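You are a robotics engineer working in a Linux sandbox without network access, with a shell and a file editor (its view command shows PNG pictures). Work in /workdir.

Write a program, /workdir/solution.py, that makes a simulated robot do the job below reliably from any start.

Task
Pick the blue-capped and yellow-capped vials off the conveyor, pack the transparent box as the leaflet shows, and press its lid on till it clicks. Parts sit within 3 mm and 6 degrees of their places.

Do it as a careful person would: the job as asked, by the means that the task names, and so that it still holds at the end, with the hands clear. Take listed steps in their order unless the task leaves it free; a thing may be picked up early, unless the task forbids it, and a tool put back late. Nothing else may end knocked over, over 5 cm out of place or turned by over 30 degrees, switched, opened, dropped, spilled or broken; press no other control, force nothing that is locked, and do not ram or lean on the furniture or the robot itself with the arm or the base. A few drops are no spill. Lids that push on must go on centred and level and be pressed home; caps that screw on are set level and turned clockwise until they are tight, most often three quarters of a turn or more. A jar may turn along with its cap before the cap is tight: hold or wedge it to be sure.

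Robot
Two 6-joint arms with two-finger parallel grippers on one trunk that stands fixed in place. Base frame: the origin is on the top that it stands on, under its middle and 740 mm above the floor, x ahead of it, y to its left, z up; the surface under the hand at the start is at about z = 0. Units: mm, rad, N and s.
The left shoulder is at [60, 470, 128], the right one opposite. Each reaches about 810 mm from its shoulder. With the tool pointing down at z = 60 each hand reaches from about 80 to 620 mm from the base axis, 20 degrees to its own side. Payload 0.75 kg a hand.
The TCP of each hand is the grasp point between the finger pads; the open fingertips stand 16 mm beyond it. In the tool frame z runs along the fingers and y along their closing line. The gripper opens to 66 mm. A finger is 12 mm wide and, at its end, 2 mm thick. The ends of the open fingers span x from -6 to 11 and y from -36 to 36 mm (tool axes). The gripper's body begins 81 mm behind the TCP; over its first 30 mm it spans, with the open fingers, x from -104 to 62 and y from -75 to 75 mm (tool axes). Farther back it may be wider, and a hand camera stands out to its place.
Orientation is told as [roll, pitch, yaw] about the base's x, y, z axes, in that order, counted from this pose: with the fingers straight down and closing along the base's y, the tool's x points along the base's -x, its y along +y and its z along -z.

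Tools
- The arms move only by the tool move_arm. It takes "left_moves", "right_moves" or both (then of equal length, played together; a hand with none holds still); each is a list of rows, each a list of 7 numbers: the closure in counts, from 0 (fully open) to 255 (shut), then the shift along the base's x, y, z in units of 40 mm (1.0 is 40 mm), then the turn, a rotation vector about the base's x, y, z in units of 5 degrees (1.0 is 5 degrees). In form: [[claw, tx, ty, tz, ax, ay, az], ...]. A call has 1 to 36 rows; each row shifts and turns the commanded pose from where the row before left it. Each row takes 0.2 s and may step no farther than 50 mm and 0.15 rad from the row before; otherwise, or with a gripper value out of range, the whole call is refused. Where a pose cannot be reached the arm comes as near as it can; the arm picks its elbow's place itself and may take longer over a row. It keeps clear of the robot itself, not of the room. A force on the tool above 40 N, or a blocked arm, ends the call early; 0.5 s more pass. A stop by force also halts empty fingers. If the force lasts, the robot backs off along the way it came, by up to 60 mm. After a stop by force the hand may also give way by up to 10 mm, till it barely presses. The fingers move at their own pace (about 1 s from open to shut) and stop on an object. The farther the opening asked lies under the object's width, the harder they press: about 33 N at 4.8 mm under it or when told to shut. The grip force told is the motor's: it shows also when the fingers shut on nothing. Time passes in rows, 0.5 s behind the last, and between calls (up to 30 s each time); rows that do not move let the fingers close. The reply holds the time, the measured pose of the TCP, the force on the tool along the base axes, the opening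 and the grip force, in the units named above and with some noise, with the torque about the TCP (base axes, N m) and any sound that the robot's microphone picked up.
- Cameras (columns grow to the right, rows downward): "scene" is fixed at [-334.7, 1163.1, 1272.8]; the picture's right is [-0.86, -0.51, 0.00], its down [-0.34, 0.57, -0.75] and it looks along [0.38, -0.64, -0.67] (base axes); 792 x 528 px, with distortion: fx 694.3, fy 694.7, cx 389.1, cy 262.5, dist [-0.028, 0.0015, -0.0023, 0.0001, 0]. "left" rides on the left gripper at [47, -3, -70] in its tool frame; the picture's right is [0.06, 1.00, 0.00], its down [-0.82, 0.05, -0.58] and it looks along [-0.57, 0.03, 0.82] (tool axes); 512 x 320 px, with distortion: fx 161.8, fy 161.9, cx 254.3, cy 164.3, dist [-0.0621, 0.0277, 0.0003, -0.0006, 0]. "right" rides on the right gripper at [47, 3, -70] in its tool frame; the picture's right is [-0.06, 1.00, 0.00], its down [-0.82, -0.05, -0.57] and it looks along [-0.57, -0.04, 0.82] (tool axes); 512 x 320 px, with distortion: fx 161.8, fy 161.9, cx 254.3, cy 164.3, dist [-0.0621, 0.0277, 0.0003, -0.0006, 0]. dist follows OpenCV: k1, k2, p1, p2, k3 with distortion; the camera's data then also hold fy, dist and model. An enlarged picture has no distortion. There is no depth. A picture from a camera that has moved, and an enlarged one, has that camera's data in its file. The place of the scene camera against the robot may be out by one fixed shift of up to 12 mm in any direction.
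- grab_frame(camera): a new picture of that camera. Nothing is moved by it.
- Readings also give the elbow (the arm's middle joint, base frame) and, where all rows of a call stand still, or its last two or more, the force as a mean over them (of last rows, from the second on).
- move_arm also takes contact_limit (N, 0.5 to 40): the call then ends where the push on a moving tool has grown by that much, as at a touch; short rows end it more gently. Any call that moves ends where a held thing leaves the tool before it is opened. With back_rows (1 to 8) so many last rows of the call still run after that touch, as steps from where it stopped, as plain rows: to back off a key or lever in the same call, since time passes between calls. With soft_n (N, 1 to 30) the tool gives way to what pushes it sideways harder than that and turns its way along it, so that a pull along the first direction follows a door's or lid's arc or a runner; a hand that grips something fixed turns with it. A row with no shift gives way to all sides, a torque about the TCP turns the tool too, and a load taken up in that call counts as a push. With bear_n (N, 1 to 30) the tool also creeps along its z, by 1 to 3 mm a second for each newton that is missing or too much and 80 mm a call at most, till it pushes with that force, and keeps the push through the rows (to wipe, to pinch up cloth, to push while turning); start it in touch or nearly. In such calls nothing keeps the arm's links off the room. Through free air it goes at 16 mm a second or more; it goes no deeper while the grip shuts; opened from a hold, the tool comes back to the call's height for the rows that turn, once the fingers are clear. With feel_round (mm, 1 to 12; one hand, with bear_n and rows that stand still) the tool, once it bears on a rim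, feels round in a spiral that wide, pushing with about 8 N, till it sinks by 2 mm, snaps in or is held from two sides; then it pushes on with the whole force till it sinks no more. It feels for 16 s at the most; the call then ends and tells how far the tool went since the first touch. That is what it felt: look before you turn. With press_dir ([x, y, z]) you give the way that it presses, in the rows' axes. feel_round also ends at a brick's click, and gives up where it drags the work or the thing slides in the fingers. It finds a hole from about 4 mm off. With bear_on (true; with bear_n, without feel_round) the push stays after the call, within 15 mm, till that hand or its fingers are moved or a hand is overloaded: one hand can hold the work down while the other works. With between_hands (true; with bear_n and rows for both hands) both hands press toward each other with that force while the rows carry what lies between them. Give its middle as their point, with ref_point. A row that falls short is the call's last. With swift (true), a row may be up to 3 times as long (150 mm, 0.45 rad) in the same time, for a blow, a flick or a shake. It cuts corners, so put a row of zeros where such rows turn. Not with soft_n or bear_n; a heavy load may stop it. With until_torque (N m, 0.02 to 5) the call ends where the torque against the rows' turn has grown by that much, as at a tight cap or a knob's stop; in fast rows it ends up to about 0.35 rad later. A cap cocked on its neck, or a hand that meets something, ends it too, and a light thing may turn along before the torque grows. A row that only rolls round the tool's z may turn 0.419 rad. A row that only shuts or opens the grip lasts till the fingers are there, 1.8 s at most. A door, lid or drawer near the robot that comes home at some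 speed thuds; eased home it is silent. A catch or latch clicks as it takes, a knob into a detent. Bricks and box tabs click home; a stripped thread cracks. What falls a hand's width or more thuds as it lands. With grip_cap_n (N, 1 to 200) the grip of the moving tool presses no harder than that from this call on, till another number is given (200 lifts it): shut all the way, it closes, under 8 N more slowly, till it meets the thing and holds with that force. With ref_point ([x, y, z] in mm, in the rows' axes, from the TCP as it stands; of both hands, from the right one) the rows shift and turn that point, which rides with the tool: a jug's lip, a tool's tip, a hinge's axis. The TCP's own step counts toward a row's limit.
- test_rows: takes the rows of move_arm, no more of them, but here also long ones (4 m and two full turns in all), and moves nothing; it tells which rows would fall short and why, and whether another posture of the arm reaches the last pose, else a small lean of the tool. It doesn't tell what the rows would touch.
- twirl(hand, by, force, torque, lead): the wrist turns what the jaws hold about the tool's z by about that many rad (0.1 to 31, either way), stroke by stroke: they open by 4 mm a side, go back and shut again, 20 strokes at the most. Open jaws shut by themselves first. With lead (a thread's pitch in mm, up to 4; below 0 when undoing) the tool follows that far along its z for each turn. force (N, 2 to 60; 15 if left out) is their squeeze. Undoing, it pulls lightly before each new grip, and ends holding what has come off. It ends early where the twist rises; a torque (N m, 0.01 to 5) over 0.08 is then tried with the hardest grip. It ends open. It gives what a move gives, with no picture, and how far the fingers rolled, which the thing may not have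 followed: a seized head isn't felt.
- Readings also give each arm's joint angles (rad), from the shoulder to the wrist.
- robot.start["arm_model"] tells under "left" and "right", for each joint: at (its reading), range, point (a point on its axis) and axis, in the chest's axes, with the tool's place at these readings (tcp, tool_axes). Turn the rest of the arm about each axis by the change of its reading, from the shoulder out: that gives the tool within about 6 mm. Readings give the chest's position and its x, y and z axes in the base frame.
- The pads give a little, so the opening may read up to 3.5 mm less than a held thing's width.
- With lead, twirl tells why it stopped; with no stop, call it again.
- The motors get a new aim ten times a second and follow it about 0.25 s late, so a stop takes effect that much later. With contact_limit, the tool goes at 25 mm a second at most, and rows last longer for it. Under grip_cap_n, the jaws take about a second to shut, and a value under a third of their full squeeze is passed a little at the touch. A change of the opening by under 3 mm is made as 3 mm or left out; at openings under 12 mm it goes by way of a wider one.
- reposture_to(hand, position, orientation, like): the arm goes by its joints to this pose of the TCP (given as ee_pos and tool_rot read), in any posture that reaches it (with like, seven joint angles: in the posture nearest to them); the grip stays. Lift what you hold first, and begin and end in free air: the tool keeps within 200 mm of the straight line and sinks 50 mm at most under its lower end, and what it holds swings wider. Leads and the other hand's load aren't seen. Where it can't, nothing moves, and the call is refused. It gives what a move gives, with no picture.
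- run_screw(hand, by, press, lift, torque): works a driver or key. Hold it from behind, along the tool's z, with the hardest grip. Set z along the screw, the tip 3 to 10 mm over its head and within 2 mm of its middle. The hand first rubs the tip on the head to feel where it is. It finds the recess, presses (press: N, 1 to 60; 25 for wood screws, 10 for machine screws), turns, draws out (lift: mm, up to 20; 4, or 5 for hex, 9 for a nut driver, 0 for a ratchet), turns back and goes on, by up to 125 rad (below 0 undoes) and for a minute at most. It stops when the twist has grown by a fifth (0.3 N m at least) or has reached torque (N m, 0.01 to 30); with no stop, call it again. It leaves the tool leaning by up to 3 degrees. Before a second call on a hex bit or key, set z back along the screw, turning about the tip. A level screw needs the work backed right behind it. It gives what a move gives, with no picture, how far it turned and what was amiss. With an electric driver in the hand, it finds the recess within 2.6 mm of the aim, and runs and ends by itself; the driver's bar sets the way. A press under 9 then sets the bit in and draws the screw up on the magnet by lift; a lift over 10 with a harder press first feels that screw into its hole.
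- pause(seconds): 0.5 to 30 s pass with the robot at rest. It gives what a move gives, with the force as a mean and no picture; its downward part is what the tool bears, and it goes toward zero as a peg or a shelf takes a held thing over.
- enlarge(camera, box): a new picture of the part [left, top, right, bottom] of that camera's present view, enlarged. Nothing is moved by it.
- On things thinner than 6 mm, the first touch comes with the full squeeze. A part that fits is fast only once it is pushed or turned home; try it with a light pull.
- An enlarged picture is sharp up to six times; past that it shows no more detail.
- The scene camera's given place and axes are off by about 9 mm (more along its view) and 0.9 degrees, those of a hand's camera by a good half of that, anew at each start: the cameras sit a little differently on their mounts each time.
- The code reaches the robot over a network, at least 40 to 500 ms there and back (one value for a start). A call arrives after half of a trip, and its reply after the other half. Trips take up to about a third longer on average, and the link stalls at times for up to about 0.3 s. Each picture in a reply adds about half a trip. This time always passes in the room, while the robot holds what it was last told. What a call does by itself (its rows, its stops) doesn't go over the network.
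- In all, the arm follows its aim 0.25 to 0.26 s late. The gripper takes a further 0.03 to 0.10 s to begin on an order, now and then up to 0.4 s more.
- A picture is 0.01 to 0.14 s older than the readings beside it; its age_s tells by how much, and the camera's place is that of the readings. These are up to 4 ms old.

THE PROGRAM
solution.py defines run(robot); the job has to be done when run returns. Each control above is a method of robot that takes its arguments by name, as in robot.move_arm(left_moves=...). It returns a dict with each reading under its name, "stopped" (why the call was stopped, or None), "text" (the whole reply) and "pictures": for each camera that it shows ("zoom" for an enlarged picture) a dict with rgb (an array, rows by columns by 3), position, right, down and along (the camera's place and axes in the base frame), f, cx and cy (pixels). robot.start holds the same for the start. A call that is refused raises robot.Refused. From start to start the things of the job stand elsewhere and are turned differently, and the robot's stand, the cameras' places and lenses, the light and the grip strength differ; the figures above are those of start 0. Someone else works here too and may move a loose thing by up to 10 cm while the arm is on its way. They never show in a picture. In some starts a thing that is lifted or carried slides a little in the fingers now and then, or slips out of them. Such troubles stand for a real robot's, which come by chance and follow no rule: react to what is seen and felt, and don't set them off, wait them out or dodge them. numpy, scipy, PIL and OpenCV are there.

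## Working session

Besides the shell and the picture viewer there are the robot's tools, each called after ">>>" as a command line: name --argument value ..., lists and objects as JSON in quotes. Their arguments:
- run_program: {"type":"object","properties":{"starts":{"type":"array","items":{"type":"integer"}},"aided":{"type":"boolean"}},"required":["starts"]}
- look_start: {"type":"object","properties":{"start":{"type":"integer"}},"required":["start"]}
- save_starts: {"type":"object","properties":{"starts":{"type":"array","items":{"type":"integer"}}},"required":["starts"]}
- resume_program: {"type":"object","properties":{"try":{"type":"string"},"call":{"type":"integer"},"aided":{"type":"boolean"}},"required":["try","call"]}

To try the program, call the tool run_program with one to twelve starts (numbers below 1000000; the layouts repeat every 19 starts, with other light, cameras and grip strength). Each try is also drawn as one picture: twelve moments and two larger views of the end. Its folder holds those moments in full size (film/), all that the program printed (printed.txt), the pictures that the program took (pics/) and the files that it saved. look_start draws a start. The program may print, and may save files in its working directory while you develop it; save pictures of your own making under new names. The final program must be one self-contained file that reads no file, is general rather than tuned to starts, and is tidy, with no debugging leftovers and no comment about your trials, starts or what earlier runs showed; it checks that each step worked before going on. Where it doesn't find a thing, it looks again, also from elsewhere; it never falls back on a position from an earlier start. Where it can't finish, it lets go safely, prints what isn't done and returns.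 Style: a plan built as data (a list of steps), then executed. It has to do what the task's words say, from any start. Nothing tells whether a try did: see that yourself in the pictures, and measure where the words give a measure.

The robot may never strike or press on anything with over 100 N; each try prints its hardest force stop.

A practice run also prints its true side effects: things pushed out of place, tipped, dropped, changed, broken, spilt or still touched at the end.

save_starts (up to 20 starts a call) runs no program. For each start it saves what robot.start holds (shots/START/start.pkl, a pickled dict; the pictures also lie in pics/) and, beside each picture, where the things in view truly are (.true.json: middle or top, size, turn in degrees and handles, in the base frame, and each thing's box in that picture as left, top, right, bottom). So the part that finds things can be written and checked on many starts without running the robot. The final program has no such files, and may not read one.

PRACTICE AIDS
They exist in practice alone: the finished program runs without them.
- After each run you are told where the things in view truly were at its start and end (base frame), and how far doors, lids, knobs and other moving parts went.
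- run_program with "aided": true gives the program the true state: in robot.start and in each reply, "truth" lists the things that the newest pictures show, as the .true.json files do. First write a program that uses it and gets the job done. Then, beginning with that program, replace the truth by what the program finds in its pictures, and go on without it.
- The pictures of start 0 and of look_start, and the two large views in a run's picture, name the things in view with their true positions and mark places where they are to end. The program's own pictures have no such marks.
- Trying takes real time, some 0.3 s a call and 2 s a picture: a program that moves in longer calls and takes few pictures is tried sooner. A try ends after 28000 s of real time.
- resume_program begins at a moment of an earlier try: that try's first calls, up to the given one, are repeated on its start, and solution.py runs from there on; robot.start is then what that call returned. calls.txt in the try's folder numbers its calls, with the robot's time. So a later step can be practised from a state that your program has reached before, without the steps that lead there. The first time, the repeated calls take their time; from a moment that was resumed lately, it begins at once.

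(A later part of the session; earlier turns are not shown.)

```bash
cd /workdir && cat src/30_vision.py src/40_parts.py
```

```text
# ---------------------------------------------------------------- vision

CLEAR_VIEW = np.array([-np.sin(7 * DEG), 0, np.cos(7 * DEG)])    # tool axes: amid what the fingers leave free

# Points on a thing's edges: the edge's direction, the direction in which the picture's layer
# falls off, the layer (see View.layer) and, for thin bright lines rather than steps, their width.
Edges = namedtuple('Edges', 'points along falling layer width')
Fit = namedtuple('Fit', 'pose covariance share count')
Post = namedtuple('Post', 'pose radius height')


class View:
    """A picture and the camera that took it."""

    def __init__(self, picture, arm):
        self.rgb = np.asarray(picture['rgb'], np.float32)
        self.focal = np.array([picture['f'], picture.get('fy', picture['f'])])
        self.centre = np.array([picture['cx'], picture['cy']])
        self.dist = picture.get('dist', np.zeros(5))
        arm.read_camera(camera_pose(picture))
        self.arm, self.angles, self.opening, self.layers = arm, arm.angles, arm.width, {}

    @property
    def pose(self):
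        return self.arm.tool_at(self.angles) @ self.arm.lens()

    def pixels(self, points):
        """Pixels of points given in the camera's frame."""
        depth = np.maximum(points[..., 2], 1e-3)
        x, y = np.clip(points[..., 0] / depth, -3, 3), np.clip(points[..., 1] / depth, -3, 3)
        k1, k2, p1, p2, k3 = self.dist
        r2 = x * x + y * y
        radial = 1 + r2 * (k1 + r2 * (k2 + r2 * k3))
        return self.centre + self.focal * np.stack([x * radial + 2 * p1 * x * y + p2 * (r2 + 2 * x * x),
                                                    y * radial + 2 * p2 * x * y + p1 * (r2 + 2 * y * y)], -1)

    def shows(self, points):
        """Which of these points (camera frame) are in the picture and not behind the fingers."""
        pixels = self.pixels(points)
        shown = (points[..., 2] > 20) & np.all((pixels > 3) & (pixels < np.array(self.rgb.shape[1::-1]) - 4), -1)
        lens, margin = self.arm.lens(), 2.5
        rays = points @ lens[:3, :3].T
        for z in np.linspace(-45, TIP + margin, 12):
            part = (z - lens[2, 3]) / np.maximum(rays[..., 2], 1e-3)
            x, y = lens[0, 3] + part * rays[..., 0], lens[1, 3] + part * rays[..., 1]
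            shown &= ~((part < 1) & (x < finger_span(z)[1] + margin) & (np.abs(y) > self.opening / 2 - margin))
        return shown

    def layer(self, name):
        if name not in self.layers:
            self.layers[name] = self.make_layer(name)
        return self.layers[name]

    def make_layer(self, name):
        red, green, blue = cv2.split(cv2.GaussianBlur(self.rgb, (0, 0), 0.6))
        grey = (red + green + blue) / 3
        if name == 'grey':
            return grey
        if name == 'bluer':
            return blue - red
        if name == 'redder':
            return red - blue
        if name in ('lines', 'blue lines'):
            source = grey if name == 'lines' else blue - red
            return np.minimum(cv2.morphologyEx(source, cv2.MORPH_TOPHAT, np.ones((5, 5), np.uint8)), 20) / 20
        tints = {'blue': np.minimum(green - red, blue - green) * 1.5,
                 'yellow': np.minimum(green, red) - blue - np.maximum(red - green, 0),
                 'orange': np.minimum(red - green, 1.5 * (green - blue)) * 1.5 - np.maximum(green - blue, 0) * 0.5,
                 'red': red - green - 1.5 * np.abs(green - blue)}
        return np.clip(tints[name] / (grey + 30) * 2.5 - 0.25, 0, 1)

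    def plan(self, name, middle, reach, height, cell):
        """A layer as it would lie on a level plane (rows along y), and where the picture shows it."""
        ticks = np.arange(-round(reach / cell), round(reach / cell) + 1) * cell
        x, y = np.meshgrid(middle[0] + ticks, middle[1] + ticks)
        points = carry(inv(self.pose), np.stack([x, y, np.full_like(x, height)], -1))
        pixels = self.pixels(points).astype(np.float32)
        return cv2.remap(self.layer(name), pixels, None, cv2.INTER_LINEAR), self.shows(points)


def edges(points, along, falling, layer, width=0.0):
    points = np.reshape(points, (-1, 3))
    return Edges(points, np.broadcast_to(along, points.shape), np.broadcast_to(falling, points.shape),
                 np.full(len(points), layer, 'U8'), np.full(len(points), width))


def joined(*groups):
    return Edges(*(np.concatenate(field) for field in zip(*groups)))


def arc(middle, radius, angles, layer, falling):
    """Part of a level circle; falling is +1 outward, -1 inward, or a direction."""
    out = spokes(angles)
    return edges(middle + radius * out, np.cross(Z, out), out * falling if np.isscalar(falling) else falling, layer)


def rectangle(length, breadth, height, layer, width=0.0, count=36):
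    """A level rectangle of these half sizes; the layer falls off outward."""
    run = np.linspace(-0.93, 0.93, count)[:, None]
    return joined(*(edges(out * far * side + along * run * half + Z * height, along, out * side, layer, width)
                    for out, far, along, half in ((X, length, Y, breadth), (Y, breadth, X, length)) for side in (-1, 1)))


def behind(posts, eye, points):
    """Which points are hidden from the eye by one of these cylinders."""
    hidden = np.zeros(len(points), bool)
    for pose, radius, height in posts:
        start, ends = carry(inv(pose), eye), carry(inv(pose), points)
        rays = ends - start
        fall = np.minimum(rays[:, 2], -1e-6)
        enter, leave = np.clip((height - start[2]) / fall, 0, 1), np.clip(-start[2] / fall, 0, 1)
        part = np.clip(-(rays[:, :2] @ start[:2]) / (norm(rays[:, :2]) ** 2 + 1e-9), enter, leave)
        hidden |= (leave > enter + 1e-4) & (norm(start[:2] + part[:, None] * rays[:, :2]) < radius)
    return hidden


def trace(view, pose, outline, reach):
    """Looks across each edge, within reach pixels; gives the pixels found, their normals, and where it found any."""
    points = carry(pose, outline.points)
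    pixels = view.pixels(points)
    along = view.pixels(carry(pose, outline.points + 0.1 * outline.along)) - pixels
    along /= norm(along)[:, None] + 1e-9
    across = along[:, ::-1] * [1, -1]
    across *= np.where(np.sum(across * (view.pixels(carry(pose, outline.points + 0.1 * outline.falling)) - pixels), 1)
                       < 0, -1, 1)[:, None]
    offsets = np.arange(-reach, reach + 0.01, 0.25)
    span = np.where(outline.width > 0, np.maximum(1.8, outline.width * view.focal[0] / points[:, 2]), 0.75)

    def profile(shift):
        values = np.zeros((len(points), len(offsets)))
        for name in set(outline.layer):
            rows = outline.layer == name
            spots = pixels[rows, None] + (offsets + shift[rows, None])[..., None] * across[rows, None]
            for slide in (-1, 0, 1):
                at = spots + slide * along[rows, None]
                values[rows] += map_coordinates(view.layer(name), [at[..., 1], at[..., 0]], order=1, mode='nearest') / 3
        return values

    inside, outside = profile(-span), profile(span)
    strength = inside - outside
    if outline.width.any():
        middle = (profile(-span / 4) + profile(span / 4)) / 2
        strength = np.where(outline.width[:, None] > 0, middle - np.maximum(inside, outside), strength)
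    best = np.argmax(strength * (1 - 0.3 * (offsets / reach) ** 2), 1)
    peak = strength[np.arange(len(best)), best]
    weights = np.clip(strength - 0.6 * peak[:, None], 0, None) * (np.abs(offsets - offsets[best, None]) < 2.1) + 1e-9
    found = (peak > np.where(outline.width > 0, 3, 6)) & (best > 0) & (best < len(offsets) - 1)
    return pixels + across * (weights @ offsets / weights.sum(1))[:, None], across, found


def reaches(view, pose, distance):
    """How many pixels to search, round by round, for a thing that may be this far from a pose."""
    pixels = distance * view.focal[0] / norm(view.pose[:3, 3] - pose[:3, 3])
    return [max(3, pixels), max(3, 0.55 * pixels), 3, 2, 2]


def fit(view, outline, guess, doubt, searches, pivot=None, posts=()):
    """Fits a thing's edges to the picture.  outline(eye) gives the edges seen from a point in the
    thing's frame; doubt is the guess's spread as a twist about pivot (the camera if left out)."""
    camera = view.pose
    pivot = np.eye(4) if pivot is None else inv(camera) @ pivot
    local, change = inv(pivot) @ inv(camera) @ guess, np.zeros(6)
    doubt = np.repeat(doubt, 6 // len(doubt)) * np.repeat([1, DEG], 3)
    for reach in searches:
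        pose = pivot @ twist(change) @ local
        seen = outline(inv(pose)[:3, 3])
        points = carry(pose, seen.points)
        shown = view.shows(points) & ~behind(posts, camera[:3, 3], carry(camera, points))
        if shown.sum() < 10:
            return Fit(guess, np.diag(doubt ** 2), 0.0, 0)
        seen = Edges(*(field[shown] for field in seen))
        pixels, across, found = trace(view, pose, seen, reach)
        slack = max(0.35, reach / 7)
        for _ in range(4):
            trials = np.array([pivot @ twist(change + step) @ local for step in np.vstack([np.zeros(6), np.diag(doubt * 1e-3)])])
            misses = np.sum((view.pixels(carry(trials, seen.points)) - pixels) * across, -1)
            rates = (misses[1:] - misses[0]).T * 1e3
            weights = found / (1 + (misses[0] / slack) ** 2) / (3 * slack) ** 2
            information = rates.T @ (rates * weights[:, None]) + np.eye(6)
            change -= doubt * np.linalg.solve(information, rates.T @ (weights * misses[0]) + change / doubt)
    good = found & (np.abs(misses[0]) < 0.8)
    return Fit(camera @ pivot @ twist(change) @ local, np.linalg.inv(information) * np.outer(doubt, doubt),
               good.mean(), int(good.sum()))


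def shove(view, outline, guess, reach, posts=()):
    """Of the poses within reach of a guess on its own level, the one whose edges show best."""
    camera = view.pose
    seen = outline(carry(inv(guess), camera[:3, 3]))
    points = carry(guess, seen.points)
    shown = view.shows(carry(inv(camera), points)) & ~behind(posts, camera[:3, 3], points)
    shifts = ring(0, reach, 0.4)
    sides = [view.pixels(carry(inv(camera), points[shown] + side * seen.falling[shown] @ guess[:3, :3].T + shifts[:, None]))
             for side in (-0.6, 0.6)]
    bright, dark = (map_coordinates(view.layer('grey'), [at[..., 1], at[..., 0]], order=1, mode='nearest') for at in sides)
    score = np.clip((bright - dark) / (bright + dark + 1), -0.03, 0.2).sum(1)
    return shifted(guess, shifts[np.argmax(score * (1 - 0.2 * (norm(shifts) / reach) ** 2))])


def match(layers, middle, cell, yaws, scales=(1.0,), count=3):
    """Slides a pattern over plans; layers are (plan, points, weight).  Gives the best (score, x, y, yaw, scale)."""
    best, which = np.full(layers[0][0].shape, -np.inf), np.zeros(layers[0][0].shape, int)
    options = [(yaw, scale) for yaw in yaws for scale in scales]
    for index, (yaw, scale) in enumerate(options):
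        score = 0
        for plan, points, weight in layers:
            cells = np.round(points @ turn(Z * yaw).T * scale / cell).astype(int)[:, :2]
            half = np.abs(cells).max()
            kernel = np.zeros((2 * half + 1,) * 2, np.float32)
            np.add.at(kernel, (cells[:, 1] + half, cells[:, 0] + half), weight / len(cells))
            score = score + cv2.filter2D(np.float32(plan), -1, kernel, borderType=cv2.BORDER_CONSTANT)
        which[score > best], best = index, np.maximum(best, score)
    rows, columns = np.nonzero(best >= cv2.dilate(np.float32(best), np.ones((int(24 / cell) | 1,) * 2, np.uint8)) - 1e-7)
    half = len(best) // 2
    return [(best[row, column], middle[0] + (column - half) * cell, middle[1] + (row - half) * cell, *options[which[row, column]])
            for row, column in sorted(zip(rows, columns), key=lambda at: -best[at])[:count]]


def patch(length, breadth, step):
    x, y = np.meshgrid(np.arange(-length, length + 0.01, step), np.arange(-breadth, breadth + 0.01, step))
    return np.stack([x.ravel(), y.ravel(), np.zeros(x.size)], -1)


def border(length, breadth):
    return np.array([(length * x, breadth * y, 0) for run in np.linspace(-1, 1, 16) for side in (-1, 1)
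                     for x, y in ((run, side), (side, run))])


def ring(inner, outer, step):
    points = patch(np.ceil(outer / step) * step, np.ceil(outer / step) * step, step)
    return points[(norm(points) >= inner) & (norm(points) <= outer)]



# ---------------------------------------------------------------- the parts: their shapes and how they are found

Block = namedtuple('Block', 'pose length breadth radius top')      # an upright prism with rounded corners
ROUND = np.linspace(0, 2 * np.pi, 24, endpoint=False)
BELT = 50.0                                                        # height of the conveyor


def level(pose):
    return flat(*pose[:3, 3], heading(pose))


def pick_out(outline, keep):
    return Edges(*(field[keep] for field in outline))


class Part:
    """A sort of thing.  Its frame lies amid its foot; lengths and breadths are half sizes.  It is gripped where
    it has its width, in one of its grips (how low the fingertips go, and how far short of its middle they stay),
    and goes as deep as its sink into its seat."""
    yaws = ROUND                # the tool's yaws, from the part's length, at which it can be gripped
    turns = (0.0, np.pi)        # the turns that leave it the same
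    doubt = (8, 8, 3, 1, 1, 3)  # how well spot() places it, in mm and degrees
    least = 60                  # so many points of its outline must be found
    lean, zoom = 0.0, 1.0       # the best lean of the tool, and the best enlargement of pictures, at close quarters
    cant = 8 * DEG              # how much it may tilt on its way into its seat
    bite, drop = 4.5, 5.0       # so deep it must be to count as in, and from so high it may be left to settle
    play = 3.0                  # so near the middle of its seat it is set down
    margin = 14.0               # how much wider than the part the fingers open to take it

    def locate(self, view, middle, reach, floor=0.0, posts=()):
        """Good fits of such parts round a point, best first."""
        fits = [fit(view, self.outline, guess, self.doubt, reaches(view, guess, 6), guess, posts)
                for guess in self.spot(view, middle, reach, floor)]
        return sorted((found for found in fits if self.trusts(found)), key=lambda found: -found.count)

    def trusts(self, found):
        return found.share > 0.7 and found.count >= self.least

    def turned_like(self, pose, other):
        """Of the poses that look the same as this one, the nearest to the other."""
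        return min((pose @ flat(0, 0, 0, turned) for turned in self.turns), key=lambda pose: abs(wrap(heading(pose) - heading(other))))


class Insert(Part):
    name, length, breadth, slab, height = 'insert', 111.45, 66.4, 19.0, 38.0
    width, grips, sink = 30.0, [(22, 0)], 58.0
    cant, bite, drop, play = 3 * DEG, 2.5, 10.0, 0.6
    holes = np.array([[along, across, 0.0] for across in (0, -41, 41) for along in (-86, -45, 45, 86)])
    hull = border(length, breadth)

    def openings(self, eye, angles=np.linspace(0, 2 * np.pi, 48, endpoint=False), *more):
        top = joined(*(arc(hole + Z * self.slab, 12.87, angles, 'grey', -1) for hole in self.holes), *more)
        hidden = behind([Post(np.eye(4), self.width / 2 + 1, self.height + 1)], eye, top.points)
        return joined(pick_out(top, ~hidden), arc(Z * self.height, 10.6, angles, 'grey', -1))

    def outline(self, eye):
        return self.openings(eye, ROUND, rectangle(self.length, self.breadth, self.slab, 'grey'))

    def blocks(self, pose):
        return [Block(level(pose), self.length, self.breadth, 0, pose[2, 3] + self.slab),
                Block(level(pose), 0, 0, self.width / 2, pose[2, 3] + self.height)]

    def spot(self, view, middle, reach, floor, yaws=np.arange(0, 180, 6) * DEG):
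        """Likely poses: a bright slab with dark holes."""
        plan, shown = view.plan('grey', middle, reach + 130, floor + self.slab, 4.0)
        plan = np.log(np.clip(plan, 60, 255)) * shown
        plan -= cv2.GaussianBlur(plan, (0, 0), 4) / (cv2.GaussianBlur(np.float32(shown), (0, 0), 4) + 1e-3)
        plan = np.clip(plan, -0.15, 0.15) / 0.15 * shown
        slab = patch(108, 64, 4)
        nearest = norm(slab[:, None] - self.holes).min(1)
        layers = [(plan, slab[nearest < 10], -1.0), (plan, slab[(nearest > 15) & (nearest < 24)], 1.0)]
        eye = view.pose[:3, 3]
        return [frame(eye + (np.array([x, y, floor + self.slab]) - eye) / scale - Z * self.slab, turn(Z * yaw))
                for score, x, y, yaw, scale in match(layers, middle, 4.0, yaws, (0.92, 1.0, 1.08)) if score > 0.35]

    def locate(self, view, middle, reach, floor=0.0, posts=()):
        """As for any part, but it also works with a camera that is not yet calibrated."""
        fits = [fit(view, self.outline, guess, (15, 5), reaches(view, guess, 10), guess, posts)
                for guess in self.spot(view, middle, reach, floor)]
        return sorted((found for found in fits if found.share > 0.85 and found.count > 120 and tilt(found.pose) < 12 * DEG),
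                      key=lambda found: -found.count)


class Box(Part):
    name, length, breadth, floor, height = 'box', 116.0, 71.0, 4.0, 62.0
    rim, foot = (114.5, 69.5, 62.0), (112.8, 67.9, 4.4)            # the bright lines along its edges

    def mouth(self, eye):
        return rectangle(*self.rim, 'grey', 3.0)

    def outline(self, eye):
        foot = rectangle(*self.foot, 'grey', 2.5)
        return joined(self.mouth(eye), pick_out(foot, np.sum((eye - foot.points) * foot.falling, 1) < -10))

    def blocks(self, pose):
        return [Block(level(pose) @ frame(out * side * (far - 1.5)), *size, 0, self.height) for side in (-1, 1)
                for out, far, size in ((X, self.length, (1.5, self.breadth)), (Y, self.breadth, (self.length, 1.5)))]

    def spot(self, view, middle, reach, floor):
        """Likely poses: two bright rectangles, one above the other, between four black corner blocks."""
        rim, foot = (np.multiply(*view.plan('lines', middle, reach + 150, size[2], 3.0)) for size in (self.rim, self.foot))
        grey, shown = view.plan('grey', middle, reach + 150, 8.0, 3.0)
        dark = np.clip(1 - grey / np.median(grey[shown]), -0.1, 0.4) / 0.4 * shown if shown.any() else 0 * grey
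        corners = np.vstack([(points + place) * [i, j, 0] for i in (-1, 1) for j in (-1, 1)
                             for points, place in ((patch(3, 12, 3), (124, 62, 0)), (patch(9, 3, 3), (104, 79, 0)))])
        sides = rectangle(124, 79, 0, '').points
        layers = [(rim, rectangle(*self.rim, '').points, 1.0), (foot, rectangle(*self.foot, '').points, 1.0),
                  (foot, patch(100, 55, 5), -1.0), (dark, corners, 0.7),
                  (dark, sides[(np.abs(sides[:, 0]) < 80) | (np.abs(sides[:, 1]) < 35)], -0.7)]
        return [flat(x, y, floor, yaw) for _, x, y, yaw, _ in match(layers, middle, 3.0, np.arange(0, 180, 2) * DEG)]


class Lid(Part):
    name, length, breadth, plate, height = 'lid', 116.0, 71.0, 10.4, 31.0
    width, grips, sink = 14.0, [(14, 0)], 6.0
    yaws = ROUND[[0, 12]]
    least, cant, bite, drop = 30, 2 * DEG, 1.5, 4.5
    rim, handle = (114.7, 69.3, 8.2), (27.5, 6.7, 30.4)            # the blue line round it, and its blue bar
    hull = border(length, breadth)

    def outline(self, eye):
        top, foot = (rectangle(*size, 'bluer', count=14) for size in (self.handle, (27.0, 6.0, self.plate)))
        facing = np.sum((eye - top.points) * top.falling, 1) > 0
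        return joined(rectangle(*self.rim, 'bluer', 2.5), pick_out(top, ~facing), pick_out(foot, facing))

    def blocks(self, pose):
        return [Block(level(pose), self.length, self.breadth, 0, pose[2, 3] + self.plate),
                Block(level(pose), *self.handle[:2], 0, pose[2, 3] + self.height)]

    def spot(self, view, middle, reach, floor):
        """Likely poses: a blue bar in the middle of a blue rectangle."""
        bar = np.multiply(*view.plan('blue', middle, reach + 140, floor + self.height - 3, 3.0))
        rim = np.multiply(*view.plan('blue lines', middle, reach + 140, floor + self.rim[2], 3.0))
        layers = [(bar, patch(21, 3, 3), 1.0), (bar, ring(45, 60, 3), -2.0),
                  (rim, rectangle(*self.rim, '').points, 1.5), (rim, ring(40, 60, 3), -1.5)]
        return [flat(x, y, floor, yaw) for score, x, y, yaw, _ in match(layers, middle, 3.0, np.arange(0, 180, 2) * DEG)
                if score > 0.6]


class Round(Part):
    """A small cylinder with a coloured top."""
    turns = ROUND
    doubt = (4, 4, 2, 0.7, 0.7, 0.01)
    least = 30
    lean, zoom = 12 * DEG, 2.0

    def __init__(self, name, colour):
        self.name, self.colour = name, colour
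        self.layer = 'bluer' if colour == 'blue' else 'redder'
        self.hull = self.width / 2 * spokes(ROUND[::3])

    def trusts(self, found):
        return found.share > 0.5 and found.count >= self.least

    def sides(self, eye):
        """The angles round the axis that face the eye, those that do not, and the two between them."""
        towards = np.arctan2(eye[1], eye[0])
        half = np.arccos(min(1.0, self.width / 2 / (norm(eye[:2]) + 1e-9)))
        angles = np.linspace(-np.pi, np.pi, 72, endpoint=False)
        return (towards + angles[np.abs(angles) < half - 0.1], towards + angles[np.abs(angles) >= half],
                [towards - half, towards + half] if half > 0 else [])

    def blocks(self, pose):
        return [Block(level(pose), 0, 0, self.width / 2, pose[2, 3] + self.height)]

    def spot(self, view, middle, reach, floor):
        """Likely places: discs of its colour at the height of its top."""
        plan = np.multiply(*view.plan(self.colour, middle, reach + 25, floor + self.height - 1, 2.0))
        layers = [(plan, ring(0, self.width / 2 - 2.5, 2), 1.0), (plan, ring(16, 20, 2), -0.7)]
        return [flat(x, y, floor) for score, x, y, _, _ in match(layers, middle, 2.0, [0.0], count=12)
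                if score > 0.4 and np.abs(np.subtract((x, y), middle[:2])).max() <= reach]


class Vial(Round):
    height, width, grips, sink = 48.0, 24.0, [(29, 0), (32, 0), (35, 0)], 16.0

    def outline(self, eye):
        """The cap, and the band of the same colour on the label."""
        near, far, _ = self.sides(eye)
        cap = joined(arc(Z * 47.6, 11.25, far, self.layer, 1), arc(Z * 43.4, 11.25, near, self.layer, 1))
        band = joined(arc(Z * 28.2, 12.0, near, self.layer, Z), arc(Z * 22.9, 12.0, near, self.layer, -Z))
        return joined(cap, pick_out(band, ~behind([Post(frame(Z * 39), 12.7, 9)], eye, band.points)))


class Canister(Round):
    height, width, grips, sink = 32.0, 19.4, [(24, 0), (21.5, 3.5)], 20.0
    margin = 9.0

    def outline(self, eye):
        near, far, between = self.sides(eye)
        flanks = [edges(self.width / 2 * out + np.linspace(3, 29, 14)[:, None] * Z, Z, out, self.layer) for out in spokes(between)]
        return joined(arc(Z * 31.3, 9.65, far, self.layer, 1), arc(Z * 1.3, 9.55, near, self.layer, 1), *flanks)


INSERT, BOX, LID, DESICCANT = Insert(), Box(), Lid(), Canister('desiccant', 'orange')
YELLOW, BLUE, RED = VIALS = [Vial(f'{colour}-capped vial', colour) for colour in ('yellow', 'blue', 'red')]


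@dataclass(eq=False)
class Thing:
    kind: Part
    pose: np.ndarray

    @property
    def place(self):
        return self.pose[:3, 3]
```

```bash
cd /workdir && cat src/50_bench.py
```

```text
# ---------------------------------------------------------------- the bench: what is where, and the calibration

Sighting = namedtuple('Sighting', 'arm angles levers mark seen weight')
SIGHT_NOISE = np.diag(np.repeat([0.15, 0.06 * DEG], 3) ** 2)
LONGEST_REACH = 592.0                                              # shoulder to wrist
SPARE = 14.0                                                       # of it, kept in hand when planning
CLEAR = 15.0                                                       # room that is kept on the way
SHOULDER = 105.0                                                   # radius of a shoulder's housing
# The station's fixed parts, from the middle of the box.  The conveyor's frame, rails, brackets and motor
# (x, y, half sizes, top); the front of the leaflet's stand (z and x), its ledge's height, its half breadth; the back wall.
CONVEYOR = 155.0
FIXTURES = [(CONVEYOR, 0, 35, 472, BELT), (CONVEYOR, 0, 28, 472, 64),
            *((CONVEYOR, y, 38, 9, 66) for y in (-420, -140, 140, 420)), (CONVEYOR + 100, 452, 65, 22, 55)]
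STAND_FRONT = (30, 56, 66, 96, 396), (297, 272, 272, 302, 452)
LEDGE, STAND_BREADTH, WALL = 60.0, 238.0, 445.0
NEAREST_STATION = flat(175, 0, 0)                                  # to keep clear of till the box has been seen
# The gripper's rail, camera, bracket and wrist: tool x, half sizes, the spacing of points, and their tool z.
BODY = [(0, 22.5, 75, 15, [-70]), (0, 30, 75, 30, [-96]), (51, 11, 11, 22, [-68, -90]),
        (-80, 25, 25, 25, [-94, -132]), (0, 33, 33, 33, [-140, -220])]


def hand_points(opening):
    """Points on the surface of the gripper, in the tool frame."""
    z = np.array([16, 10, 4, -2, -9, -17, -26, -36, -48, -62.0])
    low, high, thick = finger_span(z)
    fingers = [np.stack([x, side * (opening / 2 + y), z], -1)
               for x in (low, (low + high) / 2, high) for y in (0 * z, thick) for side in (-1, 1)]
    return np.vstack([*fingers, *(patch(length, breadth, step) + [x, 0, z] for x, length, breadth, step, heights in BODY for z in heights)])


def clearance(points, blocks):
    """The distance from each point to the nearest block, where that is small."""
    least = np.full(points.shape[:-1], 60.0)
    for pose, length, breadth, radius, top in blocks:
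        close = points[..., 2] < top + 60
        near = points[close]
        beyond = np.abs((near[:, :2] - pose[:2, 3]) @ pose[:2, :2]) - (length, breadth)
        side = norm(np.maximum(beyond, 0)) + np.minimum(beyond.max(-1), 0) - radius
        over = near[:, 2] - top
        least[close] = np.minimum(least[close], np.where((side > 0) & (over > 0), np.hypot(side, over), np.maximum(side, over)))
    return least


def strain(arm, poses, spare=0.0):
    """For each tool pose, how awkward it is for the arm; infinite where it is out of reach, or within spare of that."""
    wrist = carry(poses, WRIST[None])[..., 0, :] - arm.shoulder
    bearing = np.arctan2(wrist[..., 1], wrist[..., 0])
    stretch = np.minimum(norm(wrist), 600)
    slope = np.arctan2(wrist[..., 2], norm(wrist[..., :2])) - np.arccos(stretch / 606)
    forearm = spokes(bearing) * np.cos(slope)[..., None] + Z * np.sin(slope)[..., None]
    x, y, z = np.einsum('...i,...ij->j...', forearm, poses[..., :3, :3])
    bend = np.arccos(np.clip(z, -1, 1))
    twisted = np.maximum(np.abs(np.arctan2(y, -x)), np.abs(wrap(np.arctan2(-poses[..., 0, 1], poses[..., 1, 1]) - bearing)))
    slack = spare / 3 * DEG
    reached = ((stretch < LONGEST_REACH - spare) & (norm(wrist[..., :2]) > 120 + spare) & (twisted < 166 * DEG - slack)
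               & (bend > 10 * DEG + slack) & (bend < 121 * DEG - slack) & (np.abs(bearing) < 125 * DEG))
    return np.where(reached, (twisted / (90 * DEG)) ** 2 + (np.maximum(stretch - LONGEST_REACH + 60, 0) / 25) ** 2, np.inf)


class Calibration:
    """Sightings of marks, which are things of known shape that lie level, and the arms' errors that explain them."""

    def __init__(self, arms):
        self.arms, self.sightings = arms, []

    def learn(self, view, mark, found):
        """Adds a fit of a mark; returns by how much, at worst, this arm's sightings then disagree."""
        found = fit(view, mark.kind.outline, mark.kind.turned_like(found.pose, mark.pose), (20, 6), [2])
        weight = np.linalg.cholesky(np.linalg.inv(found.covariance + SIGHT_NOISE)).T
        self.sightings.append(Sighting(view.arm, view.angles, view.arm.levers(view.angles), mark,
                                       inv(view.pose) @ found.pose, weight))
        self.adjust()
        return max(norm(s.mark.place - (s.arm.tool_at(s.angles) @ s.arm.lens() @ s.seen)[:3, 3])
                   for s in self.sightings if s.mark is mark and s.arm is view.arm)

    def forget(self, arm):
        self.sightings = [sighting for sighting in self.sightings if sighting.arm is not arm]
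        arm.errors, arm.calibrated = np.zeros(len(SPREAD)), False

    def adjust(self):
        marks = list(dict.fromkeys(sighting.mark for sighting in self.sightings))
        count, groups = len(SPREAD), []
        for index, arm in enumerate(self.arms):
            own = [(s.angles, s.levers, marks.index(s.mark), inv(s.seen), s.weight) for s in self.sightings if s.arm is arm]
            if own:
                groups.append((arm, slice(index * count, (index + 1) * count), *map(np.array, zip(*own))))

        def places(unknowns):
            return np.array([flat(x, y, mark.pose[2, 3], yaw / 100)
                             for mark, (x, y, yaw) in zip(marks, unknowns[2 * count:].reshape(-1, 3))])

        def misses(unknowns):
            result, poses = [unknowns[:2 * count] / 2], places(unknowns)
            for arm, part, angles, levers, which, unseen, weight in groups:
                errors = unknowns[part] * SPREAD
                miss = untwist(inv(arm.tool_at(angles, errors, levers) @ arm.lens(errors)) @ poses[which] @ unseen)
                result.append(np.einsum('nij,nj->ni', weight, miss).ravel() / 2)
            return np.concatenate(result)

        start = np.concatenate([arm.errors / SPREAD for arm in self.arms]
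                               + [[*mark.place[:2], heading(mark.pose) * 100] for mark in marks])
        best = start + least_squares(lambda change: misses(start + change), 0 * start, method='lm', max_nfev=8 * len(start)).x
        for arm, part, *_ in groups:
            arm.errors = best[part] * SPREAD
        for mark, pose in zip(marks, places(best)):
            mark.pose = pose


class Bench:
    """Both arms, all that has been seen, and the ways between it."""

    def __init__(self, robot):
        self.robot = robot
        self.arms = Arm(robot, 'left'), Arm(robot, 'right')
        self.calibration = Calibration(self.arms)
        self.things = []
        self.box = None
        self.parked = set()

    def nearest(self, point, arms=None):
        return min(arms or self.arms, key=lambda arm: norm(arm.shoulder - point))

    def look(self, arm, at=None, zoom=1.0):
        """A picture from the arm's camera, enlarged round a point if one is given."""
        if at is None or zoom < 1.2:
            return View(self.robot.grab_frame(camera=arm.side)['pictures'][arm.side], arm)
        size = np.array(arm.wide.rgb.shape[1::-1])
        middle = arm.wide.pixels(carry(inv(arm.tool @ arm.lens()), at))
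        corner = np.round(np.clip(middle - size / zoom / 2, 0, size - size / zoom))
        box = [int(value) for value in (*corner, *(corner + size / zoom))]
        return View(self.robot.enlarge(camera=arm.side, box=box)['pictures']['zoom'], arm)

    @property
    def station(self):
        """The frame of the box's fixture, with x towards the conveyor."""
        return flat(*self.box.place, wrap(heading(self.box.pose) + 90 * DEG, np.pi)) if self.box else NEAREST_STATION

    def obstacles(self, but=None):
        blocks = [Block(np.eye(4), 2000, 2000, 0, 0), Block(np.eye(4), 0, 0, 55, 900)]
        blocks += [Block(frame(arm.shoulder), 0, 0, SHOULDER, 200) for arm in self.arms]
        if self.box:
            blocks += [Block(self.station @ flat(x, y, 0), length, breadth, 0, top) for x, y, length, breadth, top in FIXTURES]
        return blocks + [block for thing in self.things if thing is not but for block in thing.kind.blocks(thing.pose)]

    def skyline(self):
        """The obstacles, and whatever may stand unseen on the table or the conveyor."""
        vials = BELT + Vial.height
        if not self.box:
            return self.obstacles() + [Block(np.eye(4), 2000, 2000, 0, vials + 15)]
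        return self.obstacles() + [Block(np.eye(4), 2000, 2000, 0, Vial.height),
                                   Block(self.station @ flat(CONVEYOR, 0, 0), 26, 472, 0, vials)]

    def free(self, points, blocks):
        """The distance from each point to anything, where that is small."""
        x, y, z = np.moveaxis(carry(inv(self.station), points), -1, 0)
        stand = np.interp(z, *STAND_FRONT) - x
        if self.box:
            stand = np.minimum(np.maximum(stand, np.abs(y) - STAND_BREADTH), WALL - x)
        return np.minimum(clearance(points, blocks), stand)

    def room(self, poses, points, blocks):
        """For each tool pose, the least distance from these points of the tool to anything."""
        return self.free(carry(poses, points), blocks).min(-1)

    @staticmethod
    def bulk(arm):
        """Points on the hand and on what it holds, in the tool frame."""
        points = hand_points(max(arm.width, FULL_OPENING * (1 - arm.claw / 255)))
        return points if arm.load is None else np.vstack([points, carry(arm.load.pose, arm.load.kind.hull)])

    def lifted(self, arm, pose, least=0.0):
        """The lowest pose straight above this one from which the hand is free to go."""
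        poses = np.array([shifted(pose, Z * lift) for lift in least + np.arange(0, 200, 6)])
        room = self.room(poses, self.bulk(arm), self.skyline())
        return poses[np.argmax(np.minimum(room, CLEAR + 4))]

    def rise(self, arm):
        clear = self.lifted(arm, arm.tool)
        if clear[2, 3] > arm.tool[2, 3] + 1:
            arm.pull_up(clear[2, 3] - arm.tool[2, 3] + 3)

    def go(self, arm, goal, descent=0.0):
        """Takes the tool up, across and down to a pose, with the other arm out of the way."""
        for other in self.arms:
            if other is not arm and other not in self.parked:
                self.park(other)
        self.parked.discard(arm)
        self.travel(arm, goal, descent)

    def travel(self, arm, goal, descent=0.0):
        self.rise(arm)
        start, end, points, blocks = arm.tool, self.lifted(arm, goal, descent), self.bulk(arm), self.skyline()
        ways = [[shifted(start, Z * up), shifted(end, Z * down)] for up, down in ((0, 0), (30, 0), (0, 30), (50, 50))]
        for x, y in ((240, 200), (200, 330), (280, 120), (280, 330)):
            for z in (20, 70):
                spot = (x, arm.sign * y, max(start[2, 3], end[2, 3]) + z)
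                ways += [[start, frame(spot, axes), end] for axes in (end[:3, :3], start[:3, :3], attitude(arm.bearing(spot), 10 * DEG))]
        best, most, pace = None, 5.0, 36.0 if arm.load is None else 28.0
        for way in ways:
            stops = [start] + [pose for pose in way if norm(gap(start, pose)) > 1e-3]
            poses = np.concatenate([[start]] + [arm.route(first, second, 20.0) for first, second in zip(stops, stops[1:])])
            rooms = self.room(poses, points, blocks)
            if rooms.min() > most and arm.trail(stops[1:], pace) is not None:
                best, most = stops[1:], rooms.min()
                if most > min(CLEAR if arm.calibrated else 2 * CLEAR, rooms[0], rooms[-1]) - 3:
                    break
        if best is None:
            raise Trouble(f'the {arm.side} arm has no clear way')
        if best:
            arm.move(*best, pace=pace)
        if end[2, 3] > goal[2, 3] + 0.5 or (best and best[-1][2, 3] > goal[2, 3] + 0.5):
            arm.move(goal, pace=10.0)

    def park(self, arm):
        spot = arm.shoulder * [1, 1, 0] + [210, -arm.sign * 20, 270]
        self.travel(arm, frame(spot, attitude(arm.bearing(spot))))
        self.parked.add(arm)

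    def outlooks(self, arm, point, distances, yaws, leans, rolls=(0,)):
        """The safe tool poses that have a point in clear view, and their strain; angles in degrees."""
        poses = []
        for yaw in yaws:
            for lean in leans:
                for roll in rolls:
                    axes = attitude(yaw * DEG, lean * DEG, roll * DEG)
                    poses += [frame(point - axes @ (arm.lens()[:3, 3] + distance * CLEAR_VIEW), axes) for distance in distances]
        poses = np.array(poses)
        poses = poses[np.isfinite(strain(arm, poses, 2 * SPARE if arm.calibrated else 3 * SPARE))]
        poses = poses[self.room(poses, hand_points(FULL_OPENING), self.skyline()) > (CLEAR + 10 if arm.calibrated else 45)]
        return poses, strain(arm, poses)

    def face(self, arm, point, distance, yaw=None):
        """Takes the camera as straight above a point, and as near this distance and yaw, as it can get; False if it cannot."""
        for farther in (1, 1.25, 1.6):
            poses, cost = self.outlooks(arm, point, [distance * farther], range(-180, 180, 15), range(-10, 61, 10))
            if len(poses):
                cost = cost + (np.arccos(-poses[:, 2, 2]) / (25 * DEG)) ** 2
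                if yaw is not None:
                    cost = cost + (wrap(np.arctan2(-poses[:, 0, 1], poses[:, 1, 1]) - yaw) / (20 * DEG)) ** 2
                arm.set_opening(FULL_OPENING)
                self.go(arm, poses[np.argmin(cost)])
                return True
        return False

    def survey(self, arm, point, distance, yaw=None, zoom=1.0):
        """A picture of a point that shows as much detail as one from this distance would."""
        if not self.face(arm, point, distance, yaw):
            raise Trouble(f'the {arm.side} arm cannot look there')
        return self.look(arm, point, zoom * norm(carry(arm.tool, arm.lens()[:3, 3]) - point) / distance)

    def calibrate(self, arm, mark, count=9):
        """Looks at the insert from postures that differ as much as they can."""
        self.calibration.forget(arm)
        middle = mark.place + Z * INSERT.slab
        poses, _ = self.outlooks(arm, middle, (220, 280, 380), range(-180, 180, 30), (-15, 0, 15, 30, 40), (-20, 0, 20))
        wrists = carry(poses, WRIST[None])[:, 0] - arm.shoulder
        twisted = wrap(np.arctan2(-poses[:, 0, 1], poses[:, 1, 1]) - np.arctan2(wrists[:, 1], wrists[:, 0]))
        traits = np.c_[wrists / 120, poses[:, :2, 2] / 0.4, twisted / 0.8]
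        chosen = [int(np.argmin(norm(traits - traits.mean(0))))]
        while len(chosen) < min(count, len(poses)):
            chosen.append(int(np.argmax(norm(traits[:, None] - traits[chosen]).min(1))))
        arm.set_opening(FULL_OPENING)
        seen = 0
        for index in [chosen[0]] + sorted(chosen[1:], key=lambda index: twisted[index]):
            self.go(arm, poses[index])
            view = self.look(arm, middle, norm(carry(arm.tool, arm.lens()[:3, 3]) - middle) / 220)
            for found in INSERT.locate(view, mark.place, 40, mark.place[2])[:1]:
                if self.calibration.learn(view, mark, found) > 4:
                    raise Trouble('the insert has moved during the calibration')
                seen += 1
        if seen < 6:
            raise Trouble('too few good views of the insert')
        arm.calibrated = True
```

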